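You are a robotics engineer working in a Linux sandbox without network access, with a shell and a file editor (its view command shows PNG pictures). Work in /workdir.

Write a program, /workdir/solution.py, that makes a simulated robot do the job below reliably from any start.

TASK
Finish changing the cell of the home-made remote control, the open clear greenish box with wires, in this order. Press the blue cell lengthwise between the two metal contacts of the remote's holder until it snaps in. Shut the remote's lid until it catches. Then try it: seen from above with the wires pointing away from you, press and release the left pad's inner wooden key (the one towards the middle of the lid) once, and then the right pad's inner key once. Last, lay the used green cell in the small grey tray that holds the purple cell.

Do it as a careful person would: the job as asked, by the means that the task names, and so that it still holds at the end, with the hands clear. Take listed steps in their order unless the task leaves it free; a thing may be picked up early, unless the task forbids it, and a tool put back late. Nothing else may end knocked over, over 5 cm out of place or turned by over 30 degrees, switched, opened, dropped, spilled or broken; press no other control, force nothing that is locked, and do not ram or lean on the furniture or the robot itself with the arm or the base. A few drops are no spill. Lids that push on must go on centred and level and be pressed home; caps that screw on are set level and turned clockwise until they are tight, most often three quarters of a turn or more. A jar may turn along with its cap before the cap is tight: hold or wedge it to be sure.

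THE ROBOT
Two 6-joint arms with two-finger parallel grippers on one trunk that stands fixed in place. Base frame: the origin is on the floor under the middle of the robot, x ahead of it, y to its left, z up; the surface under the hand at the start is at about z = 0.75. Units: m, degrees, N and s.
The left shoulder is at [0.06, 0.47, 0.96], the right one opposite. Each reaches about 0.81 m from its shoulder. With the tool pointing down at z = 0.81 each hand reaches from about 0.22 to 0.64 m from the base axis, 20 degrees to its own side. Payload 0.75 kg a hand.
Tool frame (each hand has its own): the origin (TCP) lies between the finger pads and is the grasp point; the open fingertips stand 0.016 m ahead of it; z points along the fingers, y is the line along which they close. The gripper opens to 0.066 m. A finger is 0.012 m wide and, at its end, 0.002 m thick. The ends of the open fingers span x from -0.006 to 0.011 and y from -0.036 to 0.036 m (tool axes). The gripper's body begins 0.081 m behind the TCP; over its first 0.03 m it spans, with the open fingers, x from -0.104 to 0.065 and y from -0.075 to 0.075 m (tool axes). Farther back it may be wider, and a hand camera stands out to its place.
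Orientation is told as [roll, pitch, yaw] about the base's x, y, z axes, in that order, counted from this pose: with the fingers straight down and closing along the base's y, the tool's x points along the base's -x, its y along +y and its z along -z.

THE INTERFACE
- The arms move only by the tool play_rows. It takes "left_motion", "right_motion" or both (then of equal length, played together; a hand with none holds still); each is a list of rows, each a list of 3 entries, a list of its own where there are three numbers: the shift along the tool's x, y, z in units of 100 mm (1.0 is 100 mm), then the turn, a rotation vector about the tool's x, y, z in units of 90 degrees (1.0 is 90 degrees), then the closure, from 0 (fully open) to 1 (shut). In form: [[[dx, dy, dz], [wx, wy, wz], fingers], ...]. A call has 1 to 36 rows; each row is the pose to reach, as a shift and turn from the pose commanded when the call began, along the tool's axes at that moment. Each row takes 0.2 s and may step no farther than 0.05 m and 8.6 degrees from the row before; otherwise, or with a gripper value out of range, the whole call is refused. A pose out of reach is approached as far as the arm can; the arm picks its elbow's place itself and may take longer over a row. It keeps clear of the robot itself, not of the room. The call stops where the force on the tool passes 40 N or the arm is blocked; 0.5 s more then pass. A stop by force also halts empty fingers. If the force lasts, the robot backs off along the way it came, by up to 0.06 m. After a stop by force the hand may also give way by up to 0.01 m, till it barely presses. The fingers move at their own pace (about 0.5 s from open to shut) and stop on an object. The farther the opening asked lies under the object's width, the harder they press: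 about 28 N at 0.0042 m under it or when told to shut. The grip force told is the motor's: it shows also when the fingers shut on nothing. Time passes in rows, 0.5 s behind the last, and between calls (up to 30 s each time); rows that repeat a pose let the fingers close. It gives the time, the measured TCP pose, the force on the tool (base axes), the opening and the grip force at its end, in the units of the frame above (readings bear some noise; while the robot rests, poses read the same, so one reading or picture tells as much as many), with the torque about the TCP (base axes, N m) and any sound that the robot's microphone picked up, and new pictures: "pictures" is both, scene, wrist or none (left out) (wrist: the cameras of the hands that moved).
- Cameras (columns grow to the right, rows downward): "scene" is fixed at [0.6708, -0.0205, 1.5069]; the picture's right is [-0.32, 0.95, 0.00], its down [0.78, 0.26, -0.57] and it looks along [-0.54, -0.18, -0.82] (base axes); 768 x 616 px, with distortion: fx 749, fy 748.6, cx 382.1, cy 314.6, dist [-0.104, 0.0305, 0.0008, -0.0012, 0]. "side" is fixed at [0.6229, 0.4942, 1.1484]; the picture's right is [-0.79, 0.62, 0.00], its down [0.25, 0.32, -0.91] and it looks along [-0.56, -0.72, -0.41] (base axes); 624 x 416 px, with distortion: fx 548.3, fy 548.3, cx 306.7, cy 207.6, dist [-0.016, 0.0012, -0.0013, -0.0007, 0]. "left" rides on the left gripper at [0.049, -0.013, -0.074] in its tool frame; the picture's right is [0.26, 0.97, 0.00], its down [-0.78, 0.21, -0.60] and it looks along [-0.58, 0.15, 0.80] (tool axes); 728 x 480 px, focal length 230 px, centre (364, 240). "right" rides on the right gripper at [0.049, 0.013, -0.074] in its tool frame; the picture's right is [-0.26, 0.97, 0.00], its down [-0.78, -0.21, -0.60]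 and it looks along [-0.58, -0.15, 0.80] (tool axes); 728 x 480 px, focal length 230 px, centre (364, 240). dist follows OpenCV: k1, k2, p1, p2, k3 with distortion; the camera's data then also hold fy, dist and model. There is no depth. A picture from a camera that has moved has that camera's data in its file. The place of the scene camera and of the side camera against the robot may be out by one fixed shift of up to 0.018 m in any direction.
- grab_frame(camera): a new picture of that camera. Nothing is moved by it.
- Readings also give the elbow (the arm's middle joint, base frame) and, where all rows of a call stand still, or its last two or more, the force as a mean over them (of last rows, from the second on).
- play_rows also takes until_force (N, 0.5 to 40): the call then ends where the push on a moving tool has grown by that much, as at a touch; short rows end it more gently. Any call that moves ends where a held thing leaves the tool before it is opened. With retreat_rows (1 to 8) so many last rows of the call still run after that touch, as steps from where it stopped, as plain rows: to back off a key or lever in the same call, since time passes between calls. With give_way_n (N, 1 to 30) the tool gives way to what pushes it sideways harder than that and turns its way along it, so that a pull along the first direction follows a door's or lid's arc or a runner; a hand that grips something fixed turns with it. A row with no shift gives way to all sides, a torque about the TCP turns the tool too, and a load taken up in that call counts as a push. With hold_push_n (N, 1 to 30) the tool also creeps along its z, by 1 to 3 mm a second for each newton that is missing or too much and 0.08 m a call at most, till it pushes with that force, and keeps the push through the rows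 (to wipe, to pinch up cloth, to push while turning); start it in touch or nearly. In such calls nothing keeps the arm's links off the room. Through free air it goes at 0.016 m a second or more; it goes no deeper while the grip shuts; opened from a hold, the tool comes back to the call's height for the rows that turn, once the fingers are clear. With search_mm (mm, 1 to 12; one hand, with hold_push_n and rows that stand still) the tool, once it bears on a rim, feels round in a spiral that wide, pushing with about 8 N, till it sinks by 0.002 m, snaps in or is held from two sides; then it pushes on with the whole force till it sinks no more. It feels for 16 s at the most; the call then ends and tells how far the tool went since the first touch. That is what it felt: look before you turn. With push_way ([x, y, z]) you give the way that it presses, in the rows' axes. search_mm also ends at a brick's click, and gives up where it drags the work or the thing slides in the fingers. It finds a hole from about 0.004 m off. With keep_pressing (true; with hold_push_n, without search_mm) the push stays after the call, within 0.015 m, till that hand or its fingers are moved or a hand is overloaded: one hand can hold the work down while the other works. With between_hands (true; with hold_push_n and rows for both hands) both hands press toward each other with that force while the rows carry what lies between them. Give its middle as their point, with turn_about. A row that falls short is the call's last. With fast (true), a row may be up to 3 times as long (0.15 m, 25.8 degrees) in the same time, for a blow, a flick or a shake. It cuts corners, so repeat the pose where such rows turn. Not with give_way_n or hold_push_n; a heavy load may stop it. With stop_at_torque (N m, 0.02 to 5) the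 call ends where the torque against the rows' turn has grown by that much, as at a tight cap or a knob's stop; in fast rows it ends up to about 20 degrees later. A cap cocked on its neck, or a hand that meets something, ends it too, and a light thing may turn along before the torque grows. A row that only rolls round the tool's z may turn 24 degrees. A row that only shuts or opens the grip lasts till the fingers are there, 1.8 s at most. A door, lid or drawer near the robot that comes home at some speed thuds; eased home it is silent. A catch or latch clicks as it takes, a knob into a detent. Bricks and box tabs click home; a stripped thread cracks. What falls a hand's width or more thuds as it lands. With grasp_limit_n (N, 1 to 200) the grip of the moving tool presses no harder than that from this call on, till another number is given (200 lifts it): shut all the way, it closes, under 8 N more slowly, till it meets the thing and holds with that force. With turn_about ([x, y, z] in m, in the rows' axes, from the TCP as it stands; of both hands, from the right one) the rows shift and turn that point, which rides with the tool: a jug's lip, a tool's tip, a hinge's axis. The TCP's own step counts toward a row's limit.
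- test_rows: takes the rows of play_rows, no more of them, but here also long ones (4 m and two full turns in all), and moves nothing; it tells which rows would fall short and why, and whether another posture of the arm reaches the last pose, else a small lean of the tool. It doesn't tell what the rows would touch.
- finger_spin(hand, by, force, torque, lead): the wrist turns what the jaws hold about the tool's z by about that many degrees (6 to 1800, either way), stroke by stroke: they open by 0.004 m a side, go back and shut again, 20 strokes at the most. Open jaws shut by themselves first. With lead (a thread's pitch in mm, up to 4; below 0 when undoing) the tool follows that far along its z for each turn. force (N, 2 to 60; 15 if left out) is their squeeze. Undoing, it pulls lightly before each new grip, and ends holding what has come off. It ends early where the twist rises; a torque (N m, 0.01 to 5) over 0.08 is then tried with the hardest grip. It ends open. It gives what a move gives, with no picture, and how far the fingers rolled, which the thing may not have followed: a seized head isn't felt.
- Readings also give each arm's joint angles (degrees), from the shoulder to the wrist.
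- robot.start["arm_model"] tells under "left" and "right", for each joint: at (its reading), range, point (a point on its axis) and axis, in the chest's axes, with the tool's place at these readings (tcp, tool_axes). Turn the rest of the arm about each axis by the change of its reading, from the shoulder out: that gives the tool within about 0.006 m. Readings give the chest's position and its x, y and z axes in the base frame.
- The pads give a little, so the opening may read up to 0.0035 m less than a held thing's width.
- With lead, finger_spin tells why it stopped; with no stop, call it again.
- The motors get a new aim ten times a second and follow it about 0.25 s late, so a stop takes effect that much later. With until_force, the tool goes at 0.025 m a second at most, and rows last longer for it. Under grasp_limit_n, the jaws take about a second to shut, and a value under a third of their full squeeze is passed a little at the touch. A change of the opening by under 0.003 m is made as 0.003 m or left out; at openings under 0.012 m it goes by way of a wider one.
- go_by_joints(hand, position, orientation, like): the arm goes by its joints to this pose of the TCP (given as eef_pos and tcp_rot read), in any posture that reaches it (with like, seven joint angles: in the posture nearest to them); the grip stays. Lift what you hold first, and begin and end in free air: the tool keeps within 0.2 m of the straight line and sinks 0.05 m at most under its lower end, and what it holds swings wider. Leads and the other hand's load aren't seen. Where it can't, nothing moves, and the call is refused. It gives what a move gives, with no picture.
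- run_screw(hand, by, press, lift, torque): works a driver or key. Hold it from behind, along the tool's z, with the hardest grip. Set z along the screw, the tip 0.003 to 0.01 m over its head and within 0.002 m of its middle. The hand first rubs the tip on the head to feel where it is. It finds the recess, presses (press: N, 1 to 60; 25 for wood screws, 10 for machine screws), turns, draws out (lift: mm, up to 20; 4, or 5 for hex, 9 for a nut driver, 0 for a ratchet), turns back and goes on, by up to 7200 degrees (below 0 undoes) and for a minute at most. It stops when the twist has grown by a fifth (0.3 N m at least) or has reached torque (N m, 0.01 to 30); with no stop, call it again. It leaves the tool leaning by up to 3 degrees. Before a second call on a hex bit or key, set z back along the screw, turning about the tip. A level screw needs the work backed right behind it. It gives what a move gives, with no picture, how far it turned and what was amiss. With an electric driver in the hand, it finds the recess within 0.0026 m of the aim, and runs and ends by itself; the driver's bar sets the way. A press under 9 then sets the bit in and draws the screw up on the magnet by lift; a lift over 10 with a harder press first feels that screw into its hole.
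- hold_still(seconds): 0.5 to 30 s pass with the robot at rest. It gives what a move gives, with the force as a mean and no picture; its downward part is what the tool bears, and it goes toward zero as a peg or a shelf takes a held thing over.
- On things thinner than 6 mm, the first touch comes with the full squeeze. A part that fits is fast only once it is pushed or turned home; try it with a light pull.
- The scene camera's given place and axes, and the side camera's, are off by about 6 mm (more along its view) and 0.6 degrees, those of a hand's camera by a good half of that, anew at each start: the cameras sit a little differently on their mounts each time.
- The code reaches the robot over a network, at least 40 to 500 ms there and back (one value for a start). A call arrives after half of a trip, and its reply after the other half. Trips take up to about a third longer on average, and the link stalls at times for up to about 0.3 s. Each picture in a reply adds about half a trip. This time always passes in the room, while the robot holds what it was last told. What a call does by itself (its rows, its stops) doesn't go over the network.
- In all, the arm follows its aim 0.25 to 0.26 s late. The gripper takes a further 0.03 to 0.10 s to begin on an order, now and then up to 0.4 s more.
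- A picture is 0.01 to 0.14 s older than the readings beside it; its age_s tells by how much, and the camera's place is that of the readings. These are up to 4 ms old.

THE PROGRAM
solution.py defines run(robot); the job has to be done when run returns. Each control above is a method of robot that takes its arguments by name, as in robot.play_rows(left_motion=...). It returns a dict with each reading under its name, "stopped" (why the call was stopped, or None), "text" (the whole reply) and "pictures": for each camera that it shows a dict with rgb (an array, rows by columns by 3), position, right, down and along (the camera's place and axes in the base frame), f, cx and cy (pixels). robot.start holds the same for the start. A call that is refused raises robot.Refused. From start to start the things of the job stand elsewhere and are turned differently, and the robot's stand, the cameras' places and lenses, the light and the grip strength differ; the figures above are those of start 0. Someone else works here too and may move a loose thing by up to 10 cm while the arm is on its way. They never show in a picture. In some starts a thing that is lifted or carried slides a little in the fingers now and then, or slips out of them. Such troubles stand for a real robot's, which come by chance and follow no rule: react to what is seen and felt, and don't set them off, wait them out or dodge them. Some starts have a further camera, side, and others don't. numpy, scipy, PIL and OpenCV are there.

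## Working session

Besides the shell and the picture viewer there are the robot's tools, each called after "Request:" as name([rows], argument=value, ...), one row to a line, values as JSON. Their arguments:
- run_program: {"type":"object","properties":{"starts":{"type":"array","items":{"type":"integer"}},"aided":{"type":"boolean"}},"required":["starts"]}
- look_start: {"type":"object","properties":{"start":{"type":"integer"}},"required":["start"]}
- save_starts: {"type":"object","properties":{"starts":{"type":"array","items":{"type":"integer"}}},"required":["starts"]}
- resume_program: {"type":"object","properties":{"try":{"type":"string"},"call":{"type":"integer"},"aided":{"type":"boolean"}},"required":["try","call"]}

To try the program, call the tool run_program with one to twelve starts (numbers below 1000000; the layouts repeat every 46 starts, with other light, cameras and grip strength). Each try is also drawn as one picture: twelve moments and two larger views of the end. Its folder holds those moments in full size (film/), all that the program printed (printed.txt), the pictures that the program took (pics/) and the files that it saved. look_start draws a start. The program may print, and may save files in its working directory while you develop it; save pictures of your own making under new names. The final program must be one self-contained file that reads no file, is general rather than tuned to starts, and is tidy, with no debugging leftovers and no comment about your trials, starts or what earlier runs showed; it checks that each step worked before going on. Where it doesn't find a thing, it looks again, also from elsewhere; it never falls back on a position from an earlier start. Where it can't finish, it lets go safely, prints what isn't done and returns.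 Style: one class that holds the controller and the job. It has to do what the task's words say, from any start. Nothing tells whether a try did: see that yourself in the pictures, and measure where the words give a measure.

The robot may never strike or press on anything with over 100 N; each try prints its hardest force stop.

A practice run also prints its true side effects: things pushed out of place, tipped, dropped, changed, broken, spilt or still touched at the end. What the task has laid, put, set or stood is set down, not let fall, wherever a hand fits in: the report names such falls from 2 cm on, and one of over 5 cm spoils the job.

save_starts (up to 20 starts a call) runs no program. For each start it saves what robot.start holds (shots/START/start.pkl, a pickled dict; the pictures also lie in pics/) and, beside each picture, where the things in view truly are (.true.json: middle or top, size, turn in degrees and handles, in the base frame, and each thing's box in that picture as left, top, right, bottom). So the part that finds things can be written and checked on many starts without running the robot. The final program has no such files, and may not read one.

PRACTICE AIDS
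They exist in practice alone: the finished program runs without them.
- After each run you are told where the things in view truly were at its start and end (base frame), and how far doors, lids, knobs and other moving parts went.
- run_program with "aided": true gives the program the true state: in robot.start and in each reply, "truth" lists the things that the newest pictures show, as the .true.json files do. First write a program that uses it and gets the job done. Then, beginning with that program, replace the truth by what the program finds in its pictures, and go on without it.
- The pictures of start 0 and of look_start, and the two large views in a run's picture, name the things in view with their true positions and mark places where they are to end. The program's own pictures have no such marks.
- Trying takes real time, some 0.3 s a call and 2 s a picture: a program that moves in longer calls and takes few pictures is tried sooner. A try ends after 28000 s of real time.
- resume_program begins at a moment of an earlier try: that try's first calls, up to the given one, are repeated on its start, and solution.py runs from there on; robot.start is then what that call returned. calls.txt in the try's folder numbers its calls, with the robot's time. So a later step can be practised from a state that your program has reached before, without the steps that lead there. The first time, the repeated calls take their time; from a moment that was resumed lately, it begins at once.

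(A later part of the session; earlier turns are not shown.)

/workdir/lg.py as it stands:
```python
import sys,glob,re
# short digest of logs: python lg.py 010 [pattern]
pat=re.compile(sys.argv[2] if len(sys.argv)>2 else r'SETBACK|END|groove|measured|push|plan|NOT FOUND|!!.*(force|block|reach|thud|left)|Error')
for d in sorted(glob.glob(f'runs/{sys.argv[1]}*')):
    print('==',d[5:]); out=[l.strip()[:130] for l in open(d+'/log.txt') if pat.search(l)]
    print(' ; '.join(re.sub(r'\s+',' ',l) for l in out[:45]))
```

View /workdir/runs/071_start193/film.png

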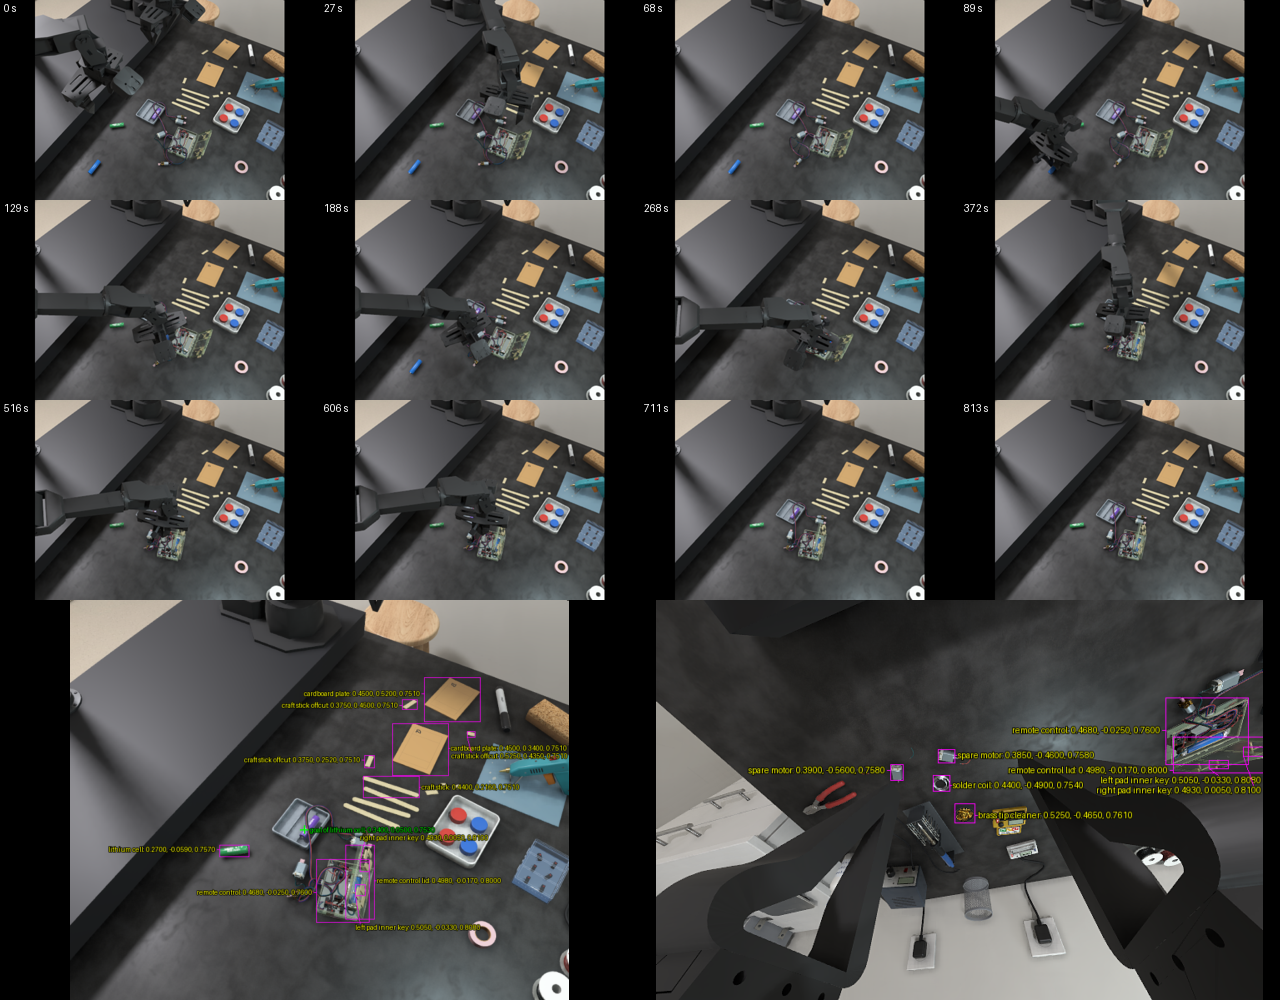

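```bash
cd /workdir && sed -n 1,420p src/60_job.py
```

```text
# ---------------------------------------------------------------- the controller and the job

NAMES = {'remote': 'the remote', 'tray': 'the tray', 'blue': 'the blue cell', 'green': 'the green cell'}
OUTLOOKS = ((0.36, 0.13, 0), (0.5, 0.14, 0), (0.42, 0.2, 150), (0.34, 0.03, -80))
TRIES = 9


class CellChange:
    """Changes the remote's cell. A step that meets a setback raises RuntimeError and is begun anew."""

    def __init__(self, robot):
        self.robot = robot
        self.arms = []
        start = robot.start
        for name in HANDS:
            model = start['arm_model'][name]
            shoulder, elbow, wrist, tcp = (np.array(model['point'] + [model['tcp']]) + start['chest position'])[[1, 3, 5, 7]]
            mount = inv(view_of(start['pictures'][name]).pose) @ tool_pose(start[name + '_eef_pos'], start[name + '_tcp_rot'])
            self.arms.append(SimpleNamespace(
                name=name, side=np.sign(shoulder[1]), shoulder=shoulder, upper=norm(elbow - shoulder), fore=norm(wrist - elbow),
                hand=norm(tcp - wrist), closure=0.0, told_mount=mount, mount=mount, parked=False, held=None, lag=LAG.copy()))
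        self.outlooks = [(camera, None) for camera in ('scene', 'side') if camera in start['pictures']]
        self.outlooks += [(arm, tool_pose((x, y * arm.side, 0.97), (0, 0, yaw * arm.side)))
                          for x, y, yaw in OUTLOOKS for arm in self.arms]
        self.next_outlook = {name: cycle(self.outlooks) for name in NAMES}
        self.places, self.rests, self.missing = {}, {}, set(NAMES)
        self.lid, self.loaded, self.highest_release = LID_OPEN, False, 0.0202
        self.heard, self.heard_before = '', {}
        self.read(start)

    # ------------------------------------------------------------ moving

    def read(self, reply):
        for arm in self.arms:
            arm.at = tool_pose(reply[arm.name + '_eef_pos'], reply[arm.name + '_tcp_rot'])
            arm.opening, arm.joints = reply[arm.name + '_opening'], list(reply[arm.name + '_joint angles'])
        self.heard += reply.get('heard') or ''
        return reply

    def take_over(self, arm):
        """Makes the commanded pose, from which rows are counted, a known one."""
        arm.aim = arm.at
        angles = Rotation.from_matrix(arm.at[:3, :3] @ DOWN).as_euler('xyz', degrees=True)
        self.read(self.robot.go_by_joints(hand=arm.name, position=arm.at[:3, 3].tolist(), orientation=angles.tolist(),
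                                          like=arm.joints))

    def play(self, arm, aims, gap=None, fast=False):
        """Commands these poses one after the other, with the fingers gap apart; gives why that was stopped, if it was."""
        if gap is not None:
            arm.closure = float(np.clip(1 - gap / OPEN_GAP, 0, 1))
        aims, arm.parked = list(aims), False
        while aims:
            rows, last, back = [], arm.aim, inv(arm.aim)
            while aims and len(rows) < 36 and norm(rotvec(back @ last)) < 2.8:
                step = inv(last) @ aims[0]
                parts = np.ceil(max(norm(step[:3, 3]) / 0.045, norm(rotvec(step)) / 0.14) / (3 if fast else 1))
                last = aims.pop(0) if parts <= 1 else last @ rigid(step[:3, 3] / parts, rotvec(step) / parts)
                row = back @ last
                rows.append([(row[:3, 3] * 10).tolist(), (rotvec(row) * 2 / np.pi).tolist(), arm.closure])
            arm.aim = last
            reply = self.read(self.robot.play_rows(**{arm.name + '_motion': rows}, pictures='none', fast=fast))
            if reply['stopped'] or any('out of reach' in key for key in reply):
                self.take_over(arm)
            if reply['stopped'] and (arm.held or 'left the tool' not in reply['stopped']):
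                return reply['stopped']
        return None

    def move(self, arm, *goals, pace=0.03, gap=None):
        self.follow(arm, way_through(arm, arm.at, goals, pace), gap)

    def follow(self, arm, poses, gap=None, second_try=False):
        """Takes the tool through the poses and learns from where it lands how far its joints lag.

        Near full stretch the joints' friction alone can read as the limit force, so there a stopped move is taken up once more.
        """
        aims, travel = aims_for(arm, poses)
        stopped = self.play(arm, [pose_of(arm, q) for q in aims + aims[-1:]], gap)
        if stopped and 'force' in stopped and stretch(arm, arm.at) > 0.9 and not second_try:
            reached = np.argmin([norm(joints_of(arm, pose) - joints_of(arm, arm.at)) for pose in poses])
            return self.follow(arm, way_between(arm, arm.at, poses[reached], 0.005) + poses[reached + 1:], gap, True)
        if stopped:
            raise RuntimeError(f'the {arm.name} arm was stopped ({stopped})')
        ways = (travel < 0).astype(int), np.arange(6)
        miss = joints_of(arm, arm.at) - joints_of(arm, arm.aim) - arm.lag[ways]
        arm.lag[ways] += 0.5 * np.clip(miss - miss[2] * INWARD, -0.01, 0.01) * (np.abs(travel) > 0.01)
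        arm.lag = np.clip(arm.lag, LAG - 0.01, LAG + 0.01)

    def set_gap(self, arm, gap):
        self.play(arm, [arm.aim] * 3, gap)

    def rise(self, arm, height):
        """Draws the hand back along its fingers till their tips are this high over the table."""
        missing = TABLE + height - carry(arm.at, TIP)[2]
        if missing > 0.006:
            goal = arm.at @ rigid((0, 0, missing / arm.at[2, 2]))
            self.move(arm, leaned(arm, goal, max(EASY_STRETCH, stretch(arm, arm.at) - 0.4 * missing)), pace=0.012)

    def park(self, arm):
        if not arm.parked:
            self.rise(arm, HOVER)
            self.move(arm, tool_pose((0.3, 0.42 * arm.side, 1.0), (0, 0, 0)), pace=0.04, gap=OPEN_GAP)
            arm.parked = True

    def travel(self, arm, goal, gap=None):
        """Goes to a pose clear of the remote's lid, with the other arm out of the way; a held cell is watched on the way."""
        for other in self.arms:
            if other is not arm:
                self.park(other)
        self.rise(arm, CARRY_HEIGHT if arm.held else min(HOVER, carry(goal, TIP)[2] - TABLE))
        goals = route(arm, goal, max(gap or 0, arm.opening), self.obstacles(), self.lid_middle())
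        if not arm.held:
            return self.move(arm, *goals, gap=gap)
        poses = way_through(arm, arm.at, goals, 0.018)
        for first in range(0, len(poses), 6):
            if first:
                self.look(arm)
            self.move(arm, *poses[first:first + 6], pace=0.02)

    def lid_middle(self):
        return carry(self.places.get('remote', np.eye(4)), lid_point(self.lid, 0.04, 0))

    def obstacles(self):
        if 'remote' not in self.places:
            return PLATFORM
        return np.vstack([PLATFORM, carry(self.places['remote'], np.vstack([BOX_POINTS, carry(lid_pose(self.lid), LID_POINTS)]))])

    def approach(self, arm, name, goal, lifts, tolerance, gap=None):
        """Closes in on a thing by stages and looks again at each; goal(lift) is the tool's pose by its latest place.

        The tolerance is along the tool's axes.
        """
        stage = 0
        for _ in range(len(lifts) + 7):
            span = stretch(arm, goal(0))
            if abs(joints_of(arm, goal(0))[5]) > MOST_ROLL:
                raise RuntimeError(f'the wrist cannot turn far enough for {NAMES[name]}')
            if stage == 0:
                span -= len(lifts) * STRETCH_STEP
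                self.travel(arm, leaned(arm, goal(lifts[0]), span, span), gap)
            else:
                self.follow(arm, fine_way(arm, arm.at, goal(lifts[stage]), span, 0.008))
            self.track(arm, name)
            miss = carry(inv(arm.at) @ goal(lifts[stage]), TIP) - TIP
            if norm(miss) > 0.01 + lifts[stage] / 4:
                stage = 0
            elif stage + 1 < len(lifts):
                stage += 1
            elif all(np.abs(miss) < tolerance):
                return
            else:
                tolerance = 1.4 * tolerance
        raise RuntimeError(f'the hand did not settle at {NAMES[name]}')

    def push(self, arm, contact, force, shove=0):
        """Goes on to the pose contact, presses the remote with a force and comes back in one call; gives what was heard.

        A shove along the holder is added once the force bears.
        """
        down = fine_way(arm, arm.at, contact, stretch(arm, arm.at), 0.004)
        bottom = joints_of(arm, down[-1])
        back = joint_way(arm, bottom, joints_of(arm, arm.at) - 0.02 * SHOULDER, 0.008)
        aims, turn = aims_for(arm, down + back)[0], len(aims_for(arm, down)[0])
        shares = ((0, 0.25), (0, 0.5), (0, 0.75), (0.3, 1), (0.6, 1), (1, 1), (1, 1), (1, 1), (0.3, 0.5))
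        loads = [self.places['remote'][:3, :3] @ (along * shove, 0, -onto * force) for along, onto in shares]
        aims[turn:turn] = [aims[turn - 1] + give_of(arm, bottom, load) for load in loads]
        earlier = len(self.heard)
        if self.play(arm, [pose_of(arm, q) for q in aims + aims[-1:]]):
            self.move(arm, back[-1], pace=0.008)
        return self.heard[earlier:]

    def rock(self, arm, poses, force):
        """Braces a finger in the first pose, goes through the others under a force and lifts the hand off at once."""
        down = joint_way(arm, joints_of(arm, arm.at), joints_of(arm, poses[0]), 0.004)
        aims, landed = aims_for(arm, down + poses[1:])[0], len(aims_for(arm, down)[0])
        give = give_of(arm, joints_of(arm, poses[-1]), -force * self.places['remote'][:3, 2])
        aims[landed:] = [aims[landed - 1] + share * give for share in (0.5, 1, 1, 1)] + [q + give for q in aims[landed:]]
        self.play(arm, [pose_of(arm, q) for q in aims + aims[-1:]])
        lifted = np.where(SHOULDER, joints_of(arm, arm.at) - arm.lag[1] - 0.04, joints_of(arm, arm.aim))
        self.play(arm, [pose_of(arm, lifted)] * 2, fast=True)

    # ------------------------------------------------------------ looking

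    def grab(self, camera):
        return view_of(self.robot.grab_frame(camera=camera)['pictures'][camera])

    def look(self, arm):
        """A picture of the hand's camera; it also tells how a held cell lies in the fingers now."""
        view = arm.view = self.grab(arm.name)
        arm.at = view.tool = view.pose @ arm.told_mount
        view.pose = view.tool @ inv(arm.mount)
        mask_fingers(view, arm.mount, arm.opening)
        if arm.held:
            self.check_grip(arm, view)
            mask_out(view, cell_outline(view, arm.mount @ arm.held.cell)[0])
        return view

    def calibrate(self, arm):
        """Finds how the camera sits on the hand by looking at the fingers against a wall."""
        gaps = (OPEN_GAP, 0.03)
        for pitch, yaw in ((-55, 0), (-65, 35), (-45, -25)):
            self.move(arm, tool_pose((0.45, 0.3 * arm.side, 1.05), (0, pitch, yaw * arm.side)), pace=0.04)
            views = []
            for gap in gaps:
                self.set_gap(arm, gap)
                views.append(self.grab(arm.name))
            mount, share = fit_mount(views, gaps, arm.told_mount)
            if share > 0.75:
                arm.mount = mount
                return

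    def find(self, view, name):
        """Seeks a thing in a picture, first where it was; notes its place and tells whether it was found."""
        known = None if name in self.missing else self.places[name]
        place = self.find_cell(view, name, known) if name in HUES else self.find_model(view, name, known)
        if place is not None:
            self.places[name] = place
            self.missing.discard(name)
        return place is not None

    def find_cell(self, view, colour, known):
        if known is None:
            return next(iter(cells_in(view, colour)), None)
        level = level_cell(known[:3, 3], known[:3, 0] * (1, 1, 0))
        place, share, visible = fit_cell([view], colour, level, (0.004, 0.004, 0.007, 0.06, 0.1))
        if share < 0.75 or visible < 0.3:
            others = [other for other in cells_in(view, colour) if norm(other[:3, 3] - known[:3, 3]) < 0.15]
            if others:
                place = others[0]
            elif share < 0.3 or visible < 0.3 or not has_colour(view, place, colour):
                return None
        return level_cell(place[:3, 3], place[:3, 0] * np.sign(place[:3, 0] @ known[:3, 0]))

    def find_model(self, view, name, known):
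        def rated(place, score):
            if name == 'tray':
                score += 0.17 if has_colour(view, place @ rigid(PURPLE_AT), 'purple') else -0.17
                score -= max(0, norm(place[:2, 2]) - 0.1)
            return place, score * (abs(place[2, 3] - TABLE) < 0.06 and place[2, 2] > 0.7)

        models = TRAYS if name == 'tray' else [remote_model(self.lid)]
        if name == 'remote' and self.lid > LID_AJAR:
            view = without_cell(view, 'blue')
        near = [] if known is None else [
            rated(*align(view, model, known, [0.006] * 3 + [0.03] * 3, (0.003, 0.0015, 0.0007))) for model in models]
        found = [(place, score + 0.1) for place, score in near]
        if not any(score > 0.55 for _, score in near):
            if near and name == 'tray':
                known = frame(known[:3, 3], (0, 0, 1), known[:3, 0])
            guesses = [rigid(shift) @ known for shift in lattice([-16, 0, 16], [-16, 0, 16], [0]) if near]
            found += [search(view, model, guesses, rated) for model in models]
        place, score = max(found, key=lambda one: one[1] * (not near or norm(one[0][:3, 3] - known[:3, 3]) < 0.14))
        return place if score > 0.48 else None

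    def track(self, arm, name):
        if not self.find(self.look(arm), name):
            self.missing.add(name)
            raise RuntimeError(f'{NAMES[name]} is not where it was')
        return self.places[name]

    def survey(self, name):
        """Seeks a thing from one outlook after another, going on where the last search for it left off."""
        for camera, pose in islice(self.next_outlook[name], len(self.outlooks)):
            if pose is None:
                for arm in self.arms:
                    self.park(arm)
            else:
                self.travel(camera, reachable(camera, pose), OPEN_GAP)
            if self.find(self.grab(camera) if pose is None else self.look(camera), name):
                return
        raise RuntimeError(f'{NAMES[name]} was not found')

    def handiest(self, name, points, across=(1, 0, 0)):
        """The arm that works most easily at these points of a thing, and the side for its camera: across or opposite."""
        def poses(side):
            return [self.places[name] @ tip_at(point, side) for point in points]

        def twist(side):
            rolls = [abs(joints_of(arm, leaned(arm, pose))[5]) for pose in poses(side)]
            return max(rolls) + 0.15 * norm(rotvec(inv(arm.at) @ poses(side)[0]))

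        arm = min(self.arms, key=lambda arm: 0.1 * arm.parked + max(
            stretch(arm, pose) + overreach(arm, pose) for pose in poses(across)))
        return arm, min(np.outer((1, -1), across), key=twist)

    def hover(self, arm, name, across):
        """Looks at a thing from above, with the camera on the side across."""
        point = (*(self.places[name][:2, 3] + 0.015 * across[:2]), TABLE + HOVER)
        self.travel(arm, reachable(arm, tip_at(point, across)), OPEN_GAP)
        return self.track(arm, name)

    def inspect(self, name):
        """Finds a thing if its place is not known, and takes a close look at it, past the lid; gives the arm that looked."""
        if name in self.missing:
            self.survey(name)
        for _ in range(3):
            arm, side = self.handiest(name, [(0, 0, 0)])
            before = self.places[name]
            across = before[:3, :3] @ side
            if name == 'blue':
                away = (before[:3, 3] - self.lid_middle()) * (1, 1, 0)
                across = unit(away) if norm(away) < 0.11 else across
            if norm(self.hover(arm, name, across)[:3, 3] - before[:3, 3]) < 0.045:
                break
        self.next_outlook[name] = cycle(self.outlooks)
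        return arm

    def find_plus_end(self, arm):
        """Lets the blue cell's x axis point to its plus end; looks from more sides while that is in doubt."""
        across, lead = arm.at[:3, 0], groove_lead(arm.view, self.places['blue'])
        for turn in (0.9, -0.9, 2.0, -2.0):
            if abs(lead) < 0.1:
                place = self.hover(arm, 'blue', carry(rigid(turn=(0, 0, turn)), across))
                lead += groove_lead(arm.view, place)
        self.places['blue'] = self.places['blue'] @ rigid(turn=(0, 0, np.pi * (lead < 0)))

    # ------------------------------------------------------------ handling a cell

    def check_grip(self, arm, view):
        """Makes sure that the cell is still held well, and measures how it lies between the fingers."""
        held = arm.held
        if not 0.009 < arm.opening < 0.0145:
            self.give_up_cell(arm)
            raise RuntimeError(f'{NAMES[held.colour]} has left the fingers')
        cell, share, _ = fit_cell([view], held.colour, view.tool @ held.taken, (0.003, 0.0007, 0.0015, 0.06, 0.01))
        if share < 0.7:
            cell, share, _ = fit_cell([view], held.colour, view.tool @ held.cell, (0.008, 0.0007, 0.004, 0.2, 0.01),
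                                      (16, 12, 8, 5, 3, 2))
            held.taken = inv(view.tool) @ cell if share > 0.7 else held.taken
        if share > 0.5:
            held.cell = inv(view.tool) @ cell
        slide = inv(held.first) @ held.cell
        if held.firm and (share < 0.35 or abs(slide[2, 0]) > 0.2 or slide[2, 3] < -0.004):
            held.firm = False
            raise RuntimeError(f'{NAMES[held.colour]} has slid in the fingers')

    def give_up_cell(self, arm):
        place = arm.at @ arm.held.cell
        self.places[arm.held.colour], arm.held = level_cell(place[:3, 3], place[:3, 0]), None

    def awkwardness(self, places, gap, grips=GRIPS):
        """For each arm and each grip, how awkward it is on a cell at the best of these places."""
        obstacles = self.obstacles()
        return np.array([[min(easiest_roll(arm, place, grip, gap, obstacles)[0] for place in places) for grip in grips]
                         for arm in self.arms])

    def pick_gap(self, colour):
        """How far the fingers open for a cell: less where it lies in the remote."""
        inside = colour == 'blue' and all(np.abs((inv(self.places['remote']) @ self.places[colour])[:2, 3]) < mm(50, 38))
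        return BERTHS['remote'].gap if inside else PICK_GAP

    def pick(self, colour, costs):
        """Takes a cell with the arm and the grip that cost least; gives the arm.

        For a cell that lies in the remote the hand steers by the remote, which shows better.
        """
        index, choice = np.unravel_index(costs.argmin(), costs.shape)
        arm, grip, planned, gap = self.arms[index], GRIPS[choice], self.places[colour], self.pick_gap(colour)
        roll = easiest_roll(arm, planned, grip, gap, self.obstacles())[1]
        guide, within = colour, np.eye(4)
        if gap < PICK_GAP:
            guide, within, grip = 'remote', self.measure_cell(self.inspect('remote')), rigid(mm(0, 0, 0.9)) @ grip

        def goal(lift):
            place = self.places[guide] @ within
            if norm(place[:3, 3] - planned[:3, 3]) > 0.045 or place[:3, 0] @ planned[:3, 0] < 0.9:
                raise RuntimeError(f'{NAMES[colour]} has moved')
            return leaned(arm, holding(place, rigid((0, 0, lift)) @ grip, roll))

        self.approach(arm, guide, goal, (0.1, 0.05, 0.02, 0), mm(6, 3, 1.8) if guide == colour else mm(4, 1.5, 1.5), gap)
        cell = inv(arm.view.tool) @ self.places[guide] @ within
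        cell = level_cell(cell[:3, 3] * (1, 0, 1), cell[:3, 0] * (1, 0, 1), (0, 0, -1))
        self.set_gap(arm, 0)
        arm.held = SimpleNamespace(colour=colour, cell=cell, taken=cell, first=cell, firm=True)
        if guide == colour:
            self.rests[colour] = self.draw_from_under_lid(arm) @ self.places[colour]
        elif not self.comes_free(arm):
            self.leave_in_remote(arm)
            raise RuntimeError('the cell sticks in the holder')
        self.rise(arm, CARRY_HEIGHT)
        self.look(arm)
        return arm

    def draw_from_under_lid(self, arm):
        """Carries the held cell low over the table till the open lid no longer hangs over it; gives that shift."""
        remote = self.places['remote']
        x, y, _ = carry(inv(remote) @ arm.at @ arm.held.cell, lattice(range(-24, 25, 8), [0], [0])).T
        depths = y[(abs(x) < 0.062) & (y < HINGE[1]) & (self.lid == LID_OPEN)] + LID_SHADOW
        shift = rigid(-depths.max(initial=0) * remote[:3, 1])
        if depths.max(initial=0) > 0.003:
            self.move(arm, rigid((0, 0, 0.006)) @ shift @ arm.at, pace=0.008)
        return shift

    def comes_free(self, arm):
        """Lifts the hand a little out of the remote; if that comes along, it is set down again. Tells whether it stayed."""
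        start, place = arm.at, self.places['remote']
        self.move(arm, leaned(arm, start @ rigid((0, 0, -0.013)), stretch(arm, start)), pace=0.004)
        self.places['remote'] = rigid((0, 0, 0.005)) @ place
        if self.find(self.look(arm), 'remote') and carry(inv(place) @ self.places['remote'], SEAT)[2] < SEAT[2] + 0.005:
            return True
        self.places['remote'] = place
        self.move(arm, start, pace=0.004)
        return False

    def leave_in_remote(self, arm):
        """Lets go of the cell. Fingers that clasp the holder open wider; those that jam in it shut and try a little higher."""
        self.give_up_cell(arm)
        self.loaded = True
        for left in range(5, -1, -1):
            gap = max(LOOSE_GAP, arm.opening + LEAST_CHANGE)
            self.set_gap(arm, gap)
            if arm.opening > gap + 0.001:
                self.set_gap(arm, arm.opening + LEAST_CHANGE)
            if self.comes_free(arm) or not left:
                break
            self.set_gap(arm, 0)
            self.move(arm, leaned(arm, arm.at @ rigid((0, 0, -0.003)), stretch(arm, arm.at)), pace=0.004)
        self.rise(arm, 0.05)

    def let_go(self, arm, gap):
        self.give_up_cell(arm)
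```

```bash
cd /workdir && sed -n 420,800p src/60_job.py
```

```text
        self.give_up_cell(arm)
        self.set_gap(arm, gap)
        self.move(arm, leaned(arm, arm.at @ rigid((0, 0, -0.008)), stretch(arm, arm.at)), pace=0.004)
        self.rise(arm, 0.05)

    def lower(self, arm, name, shift=np.eye(4)):
        """Brings the held cell to its berth in the remote or the tray, shifted so in its own frame."""
        berth, obstacles, grip = BERTHS[name], self.obstacles(), inv(arm.held.cell)
        (cost, roll), target = min(((easiest_roll(arm, self.places[name] @ place, grip, berth.gap, obstacles), place @ shift)
                                    for place in berth.places), key=lambda one: one[0])
        spare = max(0, berth.floor - fingertips(holding(target, grip, roll), arm.opening)[:, 2].min())

        def goal(lift):
            aside = rigid(np.multiply(berth.lead, lift > 0.02) + np.array([0, 0, spare]))
            pose = self.places[name] @ aside @ holding(target, rigid((0, 0, lift)) @ inv(arm.held.cell), roll)
            if lift < 0.02 and strain(arm, pose) > cost + 25:
                raise RuntimeError(f'{NAMES[name]} has moved out of reach for this grip')
            return leaned(arm, pose, about=arm.held.cell[:3, 3])

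        self.approach(arm, name, goal, berth.lifts, berth.tolerance)

    def insert(self, arm):
        """Feels for a contact with the dipped end of the held cell, then levels the cell and leaves it between the contacts.

        The end nearer to the shoulder is dipped, so that levelling takes the arm outward.
        """
        higher = 0.0005
        for leeway in mm(1.9, 2.3, 2.7, 3.1, 3.6, 4.5):
            way = np.sign(carry(inv(self.places['remote']), arm.shoulder)[0])
            self.lower(arm, 'remote', rigid((-way * 0.005, 0, higher), (0, way * DIP, 0)))
            grip = arm.held.cell
            cell = met = self.feel_for_contact(arm, grip, way)
            past = way * (met[0, 3] - SEAT[0]) - 0.0012
            if abs(past) > leeway:
                higher -= 0.0013 * np.sign(past)
                continue
            for _ in range(3):
                guided = cell[2, 3] - over_rails(inv(self.places['remote']) @ arm.at, arm.opening) < GUIDED_HEIGHT
                slide = way * 0.0025 if guided else met[0, 3] - way * 0.0005 - cell[0, 3]
                cell = self.shift_cell(arm, grip, slide, LAID_HEIGHT, cell[2, 0] + way * 0.015)
                room = over_rails(inv(self.places['remote']) @ arm.at, arm.opening)
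                spare, beyond = min(cell[2, 3] - LAID_HEIGHT, room), way * (cell[0, 3] - met[0, 3])
                laid = spare < 0.002 or cell[2, 3] < met[2, 3] - 0.0015
                aside = abs(cell[1, 3] - SEAT[1])
                if abs(cell[2, 0]) < 0.06 and room > -0.001 and laid and aside < 0.003 and -0.0025 < beyond < 0.0008:
                    break
            if spare < 0.0045 and aside < 0.0035 and -0.0027 < beyond < leeway / 2:
                if cell[2, 3] < self.highest_release:
                    return self.leave_in_remote(arm)
                self.highest_release += 0.0008
                raise RuntimeError('the blue cell sits too high in the fingers to be let go')
        raise RuntimeError('the blue cell did not go between the contacts')

    def feel_for_contact(self, arm, grip, way):
        """Swings the held cell along the holder by steps till the remote stops it or goes along; gives its pose there."""
        cell = first = inv(self.places['remote']) @ arm.at @ grip
        step = gained = 0.0035
        while gained > 0.4 * step and way * (cell[0, 3] - SEAT[0]) < 0.006:
            before, cell = cell, self.shift_cell(arm, grip, way * step, first[2, 3], -way * step / arm.hand)
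            gained = way * (cell[0, 3] - before[0, 3])
        return cell

    def shift_cell(self, arm, grip, slide, height, turn):
        """Slides the held cell along the holder, lowers it to a height and turns it; gives its new pose in the remote."""
        hand = inv(self.places['remote']) @ arm.at
        middle = carry(hand, grip[:3, 3])
        goal = rigid((slide, 0.6 * (SEAT[1] - middle[1]), 0)) @ turned(hand, (0, turn, 0), middle)
        drop = min(middle[2] - height, over_rails(goal, arm.opening))
        goal = self.places['remote'] @ rigid((0, 0, -drop)) @ goal
        span = np.clip(stretch(arm, goal), stretch(arm, arm.at), FULL_STRETCH)
        self.follow(arm, fine_way(arm, arm.at, goal, span, 0.0015, np.inf))
        return inv(self.track(arm, 'remote')) @ arm.at @ grip

    def free_spot(self, view, level, arms):
        """A bare place on the table that these arms reach well."""
        points, seen, taken = bare_table(view, level)
        room = cKDTree(np.vstack([points[taken | ~seen], self.obstacles()])[:, :2]).query(points[:, :2])[0]
        far = np.max([norm(points[:, :2] - arm.shoulder[:2], axis=1) for arm in arms], axis=0)
        cost = (np.maximum(0, 0.055 - room) / 0.01) ** 2 + (np.maximum(0, far - 0.54) / 0.03) ** 2
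        cost += (np.maximum(0, 0.3 - points[:, 0]) / 0.02) ** 2 + norm(points - view.pose[:3, 3], axis=1)
        return points[cost.argmin()]

    def set_down(self, arm, place):
        """Lays the held cell on the table."""
        grip = inv(arm.held.cell if arm.held.firm else arm.held.first)
        roll = easiest_roll(arm, place, grip, PICK_GAP, self.obstacles())[1]
        above, near, down = (reachable(arm, rigid((0, 0, lift)) @ holding(place, grip, roll), MOST_STRETCH)
                             for lift in (CARRY_HEIGHT, 0.012, -0.003))
        self.travel(arm, above)
        self.look(arm)
        self.move(arm, near, pace=0.008)
        self.play(arm, [pose_of(arm, q) for q in aims_for(arm, way_between(arm, arm.at, down, 0.003) + [down])[0]])
        self.let_go(arm, PICK_GAP)

    def fetch(self, colour, name):
        """Takes up a cell with a grip that suits its berth too; where none does, it is laid down in between. Gives the arm."""
        berths = [self.places[name] @ place for place in BERTHS[name].places]
        here = self.awkwardness([self.places[colour]], self.pick_gap(colour))
        there = self.awkwardness(berths, BERTHS[name].gap)
        if (here + there).min() > here.min() + there.min() + 2.5:
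            first, second = self.arms[here.min(1).argmin()], self.arms[there.min(1).argmin()]
            for arm in self.arms:
                self.park(arm)
            spot = self.free_spot(self.grab('scene'), TABLE, (first, second))
            swing = np.subtract(*(np.arctan2(*(point - second.shoulder)[1::-1]) for point in (spot, berths[0][:3, 3])))
            spot = level_cell((*spot[:2], self.places[colour][2, 3]), carry(rigid(turn=(0, 0, swing)), berths[0][:3, 0] * (1, 1, 0)))
            self.set_down(self.pick(colour, here + self.awkwardness([spot], PICK_GAP)), spot)
            here = self.awkwardness([self.places[colour]], PICK_GAP)
        return self.pick(colour, here + there)

    def cell_in(self, arm, colour, name):
        """The cell's pose in the frame of the remote or the tray, both taken from the hand's last picture."""
        if not self.find(arm.view, colour):
            self.missing.add(colour)
            self.loaded &= colour != 'blue'
            raise RuntimeError(f'{NAMES[colour]} is not in {NAMES[name]}')
        return inv(self.places[name]) @ self.places[colour]

    # ------------------------------------------------------------ making room

    def clear_leads(self, name):
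        """Looks at the remote or the tray and takes off the leads that lie in the way; gives the arm that looked."""
        for aside in (*CLEARINGS[name].asides, None):
            arm = self.inspect(name)
            crossings = leads_over(arm.view, self.places[name], CLEARINGS[name].ridges)
            if len(crossings) < 2 or aside is None:
                return arm
            self.pull_lead(name, crossings, aside)

    def pull_lead(self, name, crossings, aside):
        """Pinches a lead between its crossings and leaves it at a place beside the thing, on the side where it lay."""
        clearing = CLEARINGS[name]
        middle = (crossings.min(0) + crossings.max(0)) / 2
        way = unit(middle - clearing.source)
        across = np.cross((0, 0, 1), way)
        spread = max(np.ptp(crossings @ across), clearing.least_spread)
        widest = min(spread + 0.022, clearing.gap)
        grip = (middle - clearing.inward * spread * way) * (1, 1, 0) + (0, 0, clearing.height)
        aside = aside * (np.sign(middle[0]), 1, 1)
        arm, side = self.handiest(name, [grip, aside], across)

        def goal(lift, gap=widest):
            pose = leaned(arm, self.places[name] @ tip_at(grip + (0, 0, lift), side))
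            low = fingertips(inv(self.places[name]) @ pose, gap)[:, 2].min()
            return rigid((clearing.height + lift - low) * self.places[name][:3, 2]) @ pose

        for higher in mm(0, 1.5):
            self.approach(arm, name, goal, mm(60, 30, 12, 0) + higher, mm(4, 4, 1), widest)
            for gap in np.linspace(widest, 0.008, 4)[1:]:
                self.follow(arm, fine_way(arm, arm.at, goal(higher, gap), stretch(arm, arm.at), 0.004), gap)
            self.set_gap(arm, 0)
            shift, pinch = (self.places[name][:3, :3] @ (aside - grip)) * (1, 1, 0), arm.at
            free = name == 'tray' or self.comes_free(arm)
            if free:
                self.move(arm, *(leaned(arm, rigid(share * shift + (0, 0, lift)) @ pinch)
                                 for share, lift in ((0, 0.02), (0.3, 0.035), (0.8, 0.035), (1, 0.008))), pace=0.006)
            self.set_gap(arm, 0.02)
            self.rise(arm, HOVER)
            if free:
                return

    def uncover_cell(self):
        """Looks at the blue cell, and draws the remote forward while its lid is in the way; gives the arm that looked."""
        for left in range(2, -1, -1):
            arm, cell = self.inspect('blue'), self.places['blue']
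            under = self.pick_gap('blue') == PICK_GAP and norm((cell[:3, 3] - self.lid_middle())[:2]) < 0.07
            if not (left and under and self.awkwardness([cell], PICK_GAP).min() > 3):
                return arm
            arm, side = self.handiest('remote', [SEAT])

            def goal(lift, ahead=0.0):
                return leaned(arm, self.places['remote'] @ tip_at(SEAT + (0, ahead, lift - 0.003), side))

            self.approach(arm, 'remote', goal, (0.06, 0.03, 0.012, 0), mm(5, 3, 2), 0)
            self.move(arm, goal(0, 0.035), goal(0, 0.03), pace=0.004)
            self.rise(arm, HOVER)
            self.inspect('remote')

    # ------------------------------------------------------------ the steps of the job

    def load_cell(self):
        arm = self.clear_leads('remote')
        if not self.loaded and 'snap' not in self.heard:
            self.find_plus_end(self.uncover_cell())
            arm = self.fetch('blue', 'remote')
            self.insert(arm)
        for force in (12, 17, 22, 22, 25, 25, None):
            if 'snap' in self.heard:
                return
            cell = self.measure_cell(arm)
            if not on_holder(cell) or not force or (force > 22 and is_seated(cell)):
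                break
            arm = self.press_cell(cell, force)
        if not is_seated(cell):
            self.loaded = False
            raise RuntimeError('the blue cell did not snap in' if on_holder(cell) else 'the blue cell lies askew on the holder')

    def measure_cell(self, arm):
        """The blue cell's pose in the remote, from two pictures taken side by side."""
        views, side = [], (np.sign(self.places['remote'][:3, 0] @ arm.at[:3, 0]), 0, 0)
        for aside in mm(4, 54):
            pose = self.places['remote'] @ frame(SEAT + (0, aside, 0), (0, 0, -1), side) @ rigid(-IN_SIGHT)
            self.travel(arm, reachable(arm, pose, about=IN_SIGHT), 0 if views else 0.025)
            place = self.track(arm, 'remote')
            views.append(SimpleNamespace(**{**vars(arm.view), 'pose': inv(place) @ arm.view.pose}))
            if len(views) == 1:
                cell = self.cell_in(arm, 'blue', 'remote')
        sight = cell[:3, 3] - views[0].pose[:3, 3]
        cell[:3, 3] += sight * (SEAT[2] + 0.004 - cell[2, 3]) / sight[2]
        return fit_cell(views, 'blue', cell, (0.003, 0.003, 0.006, 0.2, 0.05))[0]

    def press_cell(self, cell, force):
        """Presses the cell down with the fingers a little apart, towards its raised end; gives the arm.

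        An end that lies on top of a contact is shoved off it.
        """
        slope = cell[2, 0] * np.sign(cell[0, 0])
        seat = rigid(SEAT + (np.clip(0.2 * slope, -0.014, 0.014), 0, 0))
        grips = [rigid((0, 0, GRIP_DEPTH + 0.006)) @ grip for grip in GRIPS if abs(carry(grip, TIP)[0]) < 0.005]
        costs = self.awkwardness([self.places['remote'] @ seat], PRESS_GAP, grips)
        costs += [[0.5 * arm.parked + 0.1 * norm(rotvec(inv(arm.at) @ self.places['remote'] @ grip)) for grip in grips] for arm in self.arms]
        index, choice = np.unravel_index(costs.argmin(), costs.shape)
        arm, grip = self.arms[index], grips[choice]
        roll = easiest_roll(arm, self.places['remote'] @ seat, grip, PRESS_GAP, self.obstacles())[1]

        def goal(lift):
            return leaned(arm, self.places['remote'] @ rigid((0, 0, lift)) @ holding(seat, grip, roll), PRESS_STRETCH)

        self.approach(arm, 'remote', goal, (0.035, 0.022, 0.013), mm(4, 1.5, 4), PRESS_GAP)
        self.push(arm, goal(0), force, -np.sign(slope) * (force + 6) * (abs(slope) > 0.13))
        return arm

    def shut_lid(self):
        if self.lid == LID_OPEN:
            self.clear_leads('remote')
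        else:
            self.inspect('remote')
        arm, side = self.handiest('remote', [lid_point(LID_OPEN, 0.06, 0.01), CATCH])
        if self.lid == LID_OPEN:
            self.raise_lid(arm, side)
        if self.lid > 0.1:
            self.swing_lid(arm, side)
        for force in (10, 16, 22):
            heard = self.press_lid(arm, side, force)
            self.lid = 0.0
            if 'click' in heard:
                self.rise(arm, 0.06)
                self.track(arm, 'remote')
                return
        raise RuntimeError('the lid did not catch')

    def raise_lid(self, arm, side):
        """Stands the lid up between both fingers, since a push from behind would only slide the light remote along."""
        end = self.places['remote'] @ lid_pose(np.radians(80)) @ tip_at(HINGE + mm(2, 36, 3), side, (0, -1, 0))
        hand = inv(self.places['remote']) @ leaned(arm, end, PRESS_STRETCH)
        forward = hand[:3, 1] * np.sign(hand[1, 1])

        def straddle(angle, lift=0.0):
            inner, outer = lid_point(angle, 0.036, 0.002), lid_point(angle, LID_DEPTH, LID_THICKNESS)
            gap = (inner - outer) @ forward
            point = inner - gap / 2 * forward - lift * hand[:3, 2] + 0.008 * hand[0, 2] * np.array([1, 0, 0])
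            return leaned(arm, self.places['remote'] @ tip_at(point, hand[:3, 0], hand[:3, 2])), max(gap, LID_THICKNESS) + 0.004

        self.approach(arm, 'remote', lambda lift: straddle(LID_OPEN, lift)[0], (0.065, 0.035, 0), mm(4, 5, 5), 0.052)
        for angle in np.linspace(LID_OPEN, np.arctan2(-hand[2, 2], -hand[1, 2]), 6):
            pose, gap = straddle(angle)
            self.move(arm, pose, pace=0.004, gap=gap)
        self.lid = np.radians(95)
        self.set_gap(arm, 0.035)
        self.rise(arm, HOVER)

    def swing_lid(self, arm, side):
        """Pushes the lid along its arc with the shut fingers."""
        def behind(angle, lift=0.0):
            point = lid_point(np.radians(angle), 0.06, 0.01) + (0, 0, lift)
            return leaned(arm, self.places['remote'] @ tip_at(point, side), PRESS_STRETCH)

        start = self.track(arm, 'remote')
        self.move(arm, behind(135, 0.055), gap=0)
        self.move(arm, behind(135), pace=0.012)
        for first, last in ((125, 75), (68, 45), (38, 14)):
            self.move(arm, *(behind(angle) for angle in np.linspace(first, last, 5)), pace=0.006)
            self.lid = np.radians(last)
            if norm(self.track(arm, 'remote')[:3, 3] - start[:3, 3]) > 0.02:
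                self.lid = LID_OPEN
                raise RuntimeError('the remote slid along instead of shutting')
        self.lid = np.radians(5)

    def press_lid(self, arm, side, force):
        """Presses the lid over its catch with the shut fingers; gives what was heard."""
        def goal(lift):
            pose = leaned(arm, self.places['remote'] @ tip_at(CATCH + (0, 0, lift), side), PRESS_STRETCH)
            return rigid(carry(pose, TIP) - lowest_tip(pose, 0)) @ pose

        self.approach(arm, 'remote', goal, (0.04, 0.022, 0.011), mm(2.5, 2.5, 5), 0)
        return self.push(arm, goal(0), force)

    def try_key(self, pad):
        """Presses a pad's inner key, never again once it has clicked.

        The arm's tremor would switch the key twice, so one finger is braced on the lid and the other rocked onto the key.
        """
        earlier = self.heard_before.setdefault(pad, len(self.heard))
        if 'click' in self.heard[earlier:]:
            return
        if 'remote' in self.missing:
            self.inspect('remote')
        arm, planned = self.handiest('remote', list(INNER_KEYS.values()))[0], self.places['remote']
        gap, poses = easiest_rocking(arm, planned, INNER_KEYS[pad])

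        def goal(lift):
            if norm(self.places['remote'][:3, 3] - planned[:3, 3]) > 0.02:
                raise RuntimeError('the remote has moved')
            return self.places['remote'] @ rigid((0, 0, lift)) @ poses[0]

        self.approach(arm, 'remote', goal, (0.03, 0.009), mm(2.5, 2.5, 3), gap)
        if 'click' not in self.heard[earlier:]:
            self.rock(arm, [self.places['remote'] @ pose for pose in poses], 10)
        if 'click' not in self.heard[earlier:]:
            raise RuntimeError('the key did not click')

    def store_cell(self):
        self.clear_leads('tray')
        self.inspect('green')
        arm = self.fetch('green', 'tray')
        self.lower(arm, 'tray')
        self.let_go(arm, LOOSE_GAP)
        self.set_gap(arm, OPEN_GAP)
        self.track(arm, 'tray')
        if any(np.abs(self.cell_in(arm, 'green', 'tray')[:3, 3]) > mm(18, 30, 19)):
            raise RuntimeError('the green cell does not lie in the tray')

    def prepare(self):
        for arm in self.arms:
            self.take_over(arm)
            self.calibrate(arm)
            self.park(arm)

    def recover(self):
        """Lays down what is still held and lifts the hands."""
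        for arm in self.arms:
            if arm.held and arm.opening > 0.009:
                self.set_down(arm, self.rests[arm.held.colour])
            arm.held = None
            self.rise(arm, HOVER)

    def attempt(self, step):
        """Tries a step several times; gives the last setback if it never worked."""
        for again in range(TRIES):
            try:
                if again:
                    self.recover()
                return step()
            except (RuntimeError, ValueError, LookupError, cv2.error, self.robot.Refused) as error:
                setback = str(error)
                print(f'Setback: {setback}.')
        return setback

    def run(self):
        steps = [('get the arms ready', self.prepare),
                 ('press the blue cell into the holder', self.load_cell),
                 ('shut the lid', self.shut_lid),
                 ("press the left pad's inner key", lambda: self.try_key('left')),
                 ("press the right pad's inner key", lambda: self.try_key('right')),
                 ('lay the green cell in the tray', self.store_cell)]
        while steps and self.attempt(steps[0][1]) is None:
            steps.pop(0)
        self.attempt(self.recover)
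        for arm in self.arms:
            self.attempt(lambda: self.park(arm))
        print('Not done: ' + '; '.join(name for name, _ in steps) + '.' if steps else 'The job is done.')


def run(robot):
    CellChange(robot).run()
```

```bash
cd /workdir && ls runs/071_start193 | head -20; cat dg.sh; cat dbg.py
```

```text
calls.txt
film
film.png
log.pkl
log.txt
pics
printed.txt
solution.py
python lg.py $1 "${2:-HELD|FREE|TAP|measured|push (12|17|22|27) |SETBACK|END|LEADS|!!.*force|Error}" | sed -E 's/stopped in row [0-9]* \([a-z]* hand\): the force on the tool passed its limit at ([0-9]+) N[^;]*/F\1 /g; s/RuntimeError//g; s/measured ([0-9.]+) \[ ?/M\1[/g; s/HELD//g; s/ lean / L/g' | cut -c1-${3:-1300}


import pickle,sys,time,traceback,os
np.set_printoptions(precision=1,suppress=True,linewidth=200)
class Dbg(CellChange):
    def __init__(self,robot):
        self.pics=[]; self.calls=[]; self.truth={}; self.f=open('log.txt','w'); self.stack=[]; self.t=0; self.t0=time.time(); self.moving='blue'
        super().__init__(robot); self.note(robot.start)
    @property
    def tag(self): return self.stack[-1] if self.stack else ''
    def say(self,*a): print(*a,file=self.f,flush=True)
    def note(self,reply):
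        for t in reply.get('truth') or []:
            n=t['name']
            if n=='lithium cell':
                c=np.array(t['centre']); known={k:norm(c-self.truth[k]['centre']) for k in ('blue','green','purple') if k in self.truth}
                n=next((k for k,d in known.items() if d<0.003),None)
                if n is None and 'purple' not in self.truth and t['tilt']>5 and c[1]>0.03 and abs(t['yaw']+89)<3 and c[2]<0.765: n='purple'
                if n is None: n='blue' if ('blue' not in self.truth and t['yaw']==-90) else 'green' if 'green' not in self.truth else self.moving
            if 'centre' in t: self.truth[n]=t
    def read(self,reply):
        super().read(reply); self.t=reply['t']
        self.calls.append(dict(tag=self.tag,t=reply['t'],arms={a.name:(a.at,getattr(a,'aim',None),a.opening) for a in self.arms},r={k:v for k,v in reply.items() if k not in('pictures','truth','arm_model')}))
        extra=[k for k in reply if not k.startswith(('left_','right_','chest','arm_model')) and k not in('t','stopped','text','pictures','truth') and 'joints allow' not in k and 'stops so far' not in k]
        if reply.get('stopped') or extra: self.say('  !!',reply['t'],reply.get('stopped'),{k:reply[k] for k in extra})
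        return reply
    def grab(self,camera):
        reply=self.robot.grab_frame(camera=camera); self.note(reply); v=view_of(reply['pictures'][camera])
        if reply.get('heard'): self.say('  !! heard at grab',reply['heard'])
        v.cam=camera; v.tag=self.tag; v.truth=dict(self.truth); v.n=len(self.pics); v.found={}; v.lid=self.lid; v.loaded=self.loaded; v.known={k:p for k,p in self.places.items() if k not in self.missing}; v.t=self.t
        for a in self.arms:
            if a.name==camera: v.mount=a.mount; v.opening=a.opening; v.held=a.held and dict(vars(a.held))
        self.pics.append(v)
        if len(self.pics)>3: self.pack(len(self.pics)-4)
        return v
    def pack(self,n):
        v=self.pics[n]
        if v.rgb.ndim==3: self.pics[n]=SimpleNamespace(**{**vars(v),'rgb':cv2.imencode('.png',v.rgb.astype(np.uint8))[1],'free':cv2.imencode('.png',v.free.astype(np.uint8))[1]})
    def follow(self,arm,goals,*a,**k):
        super().follow(arm,goals,*a,**k); g=goals[-1]; e=(arm.at[:3,3]-g[:3,3])*1e3
        if norm(e)>3 or VERBOSE or self.tag in('insert',): self.say('     move',arm.name,self.t,len(goals),'err',e,'str %.3f'%stretch(arm,g),'lean %.0f'%np.degrees(np.arccos(-g[2,2])))
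    def true_of(self,name):
        t=self.truth.get({'remote':'remote control','tray':'cell tray'}.get(name,name))
        if t is None: return None
        return rigid(t['centre'] if name in HUES else [*t['centre'][:2],t['foot_top_z'][0]],[0,0,np.radians(t['yaw'])])
    def find(self,view,name):
        known=None if name in self.missing else self.places[name]; t0=time.time(); del SCORES[:]; ok=super().find(view,name); o=f'   {view.n} {view.cam} {name} {SCORES[:1]+SCORES[1:][-1:]} {time.time()-t0:.1f}s'
        if not ok: self.say(o,'NOT FOUND'); return ok
        P=view.found[name]=self.places[name]; T=self.true_of(name)
        if known is not None: o+=f' d{(P[:3,3]-known[:3,3])*1e3}'
        else: o+=f' at{P[:3,3]*1e3}'
        if T is not None and (known is None or norm(P[:3,3]-T[:3,3])>.025): o+=f' vs true{(P[:3,3]-T[:3,3])*1e3}'
        if hasattr(view,'tool'):
            o+=f' tip{carry(inv(P)@view.tool,TIP)*1e3}'
            h=next(a.held for a in self.arms if a.name==view.cam)
            if h and name not in HUES:
                C=inv(P)@view.tool@h.cell; o+=f' cell{C[:3,3]*1e3} {C[1:3,0]*57.3}'
                if T is not None and h.colour in self.truth: o+=f" true{carry(inv(T),self.truth[h.colour]['centre'])*1e3}"
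        if name=='remote' and T is not None and 'remote control lid' in self.truth: o+=f" lid {self.truth['remote control lid']['now']:.0f} rc {np.round(T[:2,3]*1e3).astype(int)} {self.truth['remote control']['yaw']:.0f}"
        self.say(o); return ok
    def check_grip(self,arm,view):
        self.moving=arm.held.colour; del SCORES[:]; super().check_grip(arm,view); c=view.inhand=arm.held.cell
        if VERBOSE or len(SCORES)>1 or self.tag=='pick': self.say('     held',view.n,SCORES,arm.opening,(c[:3,3]-TIP)*1e3,'%.1f'%(c[2,0]*57.3),'taken',(arm.held.taken[:3,3]-TIP)*1e3,'%.1f'%(arm.held.taken[2,0]*57.3))
    def cell_in(self,arm,colour,name):
        C=super().cell_in(arm,colour,name); T=self.true_of(name)
        self.say('   cell_in',C[:3,3]*1e3,C[:3,0]*57.3,*(('true',carry(inv(T),self.truth[colour]['centre'])*1e3,self.truth[colour]['tilt']) if T is not None and colour in self.truth else ())); return C
    def measure_cell(self,arm):
        C=super().measure_cell(arm); self.say('   measured',SCORES[-1],C[:3,3]*1e3,C[:3,0]*57.3); return C
    def push(self,arm,contact,force,shove=0):
        h=super().push(arm,contact,force,shove); self.say('   push',force,repr(h),shove,'lean %.0f'%np.degrees(np.arccos(-contact[2,2]))); return h
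    def rock(self,arm,poses,force):
        e=len(self.heard); n=len(self.calls); super().rock(arm,poses,force); c=[(c['r'].get('heard') or '').count('click') for c in self.calls[n:]]
        r=self.calls[n]; self.say('   TAP',c,'lean %.0f'%np.degrees(np.arccos(-poses[0][2,2])),'F%.0f'%norm(r['r'][arm.name+'_force']),'gap%.0f'%(arm.opening*1e3))
    def pick(self,colour,costs):
        i,k=np.unravel_index(costs.argmin(),costs.shape); g=GRIPS[k]; self.moving=colour
        c,r=easiest_roll(self.arms[i],self.places[colour],g,PICK_GAP,self.obstacles())
        self.say('   plan',HANDS[i],'total %.1f here %.1f'%(costs.min(),c),'side',np.sign(g[0,0]),'off %.0f pitch %.0f roll %.0f'%(carry(g,TIP)[0]*1e3,g[0,2]*57.3,r*57.3))
        return super().pick(colour,costs)
    def attempt(self,step):
        def logged():
            try: return step()
            except Exception as e:
                self.say('SETBACK',self.t,repr(e))
                if not isinstance(e,RuntimeError): self.say(traceback.format_exc())
                raise
        return super().attempt(logged)
    def save(self):
        for n in range(len(self.pics)): self.pack(n)
        pickle.dump(dict(pics=self.pics,calls=self.calls,arms=self.arms),open('log.pkl','wb'))
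VERBOSE=False
SCORES=[]
def _spy(f):
    def g(*a,**k):
        r=f(*a,**k); SCORES.append(round(float(r[1]),2)); return r
    return g
align,search,fit_cell=_spy(align),_spy(search),_spy(fit_cell)
def _wrap(name):
    inner=getattr(Dbg,name)
    def method(self,*a,**k):
        self.stack.append(name); self.say(' '*(len(self.stack)-1)+name,*[x if isinstance(x,(str,int,float)) else x.name for x in a if isinstance(x,(str,int,float,SimpleNamespace))],'t=%.0f/%.0f'%(self.t,time.time()-self.t0))
        try: return inner(self,*a,**k)
        finally: self.stack.pop()
    setattr(Dbg,name,method)
for _n in 'pull_lead uncover_cell calibrate survey inspect find_plus_end pick lower insert let_go leave_in_remote set_down press_cell raise_lid swing_lid press_lid try_key recover'.split(): _wrap(_n)
_gl=groove_lead
def groove_lead(view,cell):
    r=_gl(view,cell); J.say('     groove',view.n,'axis',cell[:2,0],'%.2f'%r); return r
def run(robot):
    global J
    J=Dbg(robot)
    try: main(J) if 'main' in globals() else J.run()
    finally: J.say('END',J.t,round(time.time()-J.t0),len(J.pics)); J.save()
```

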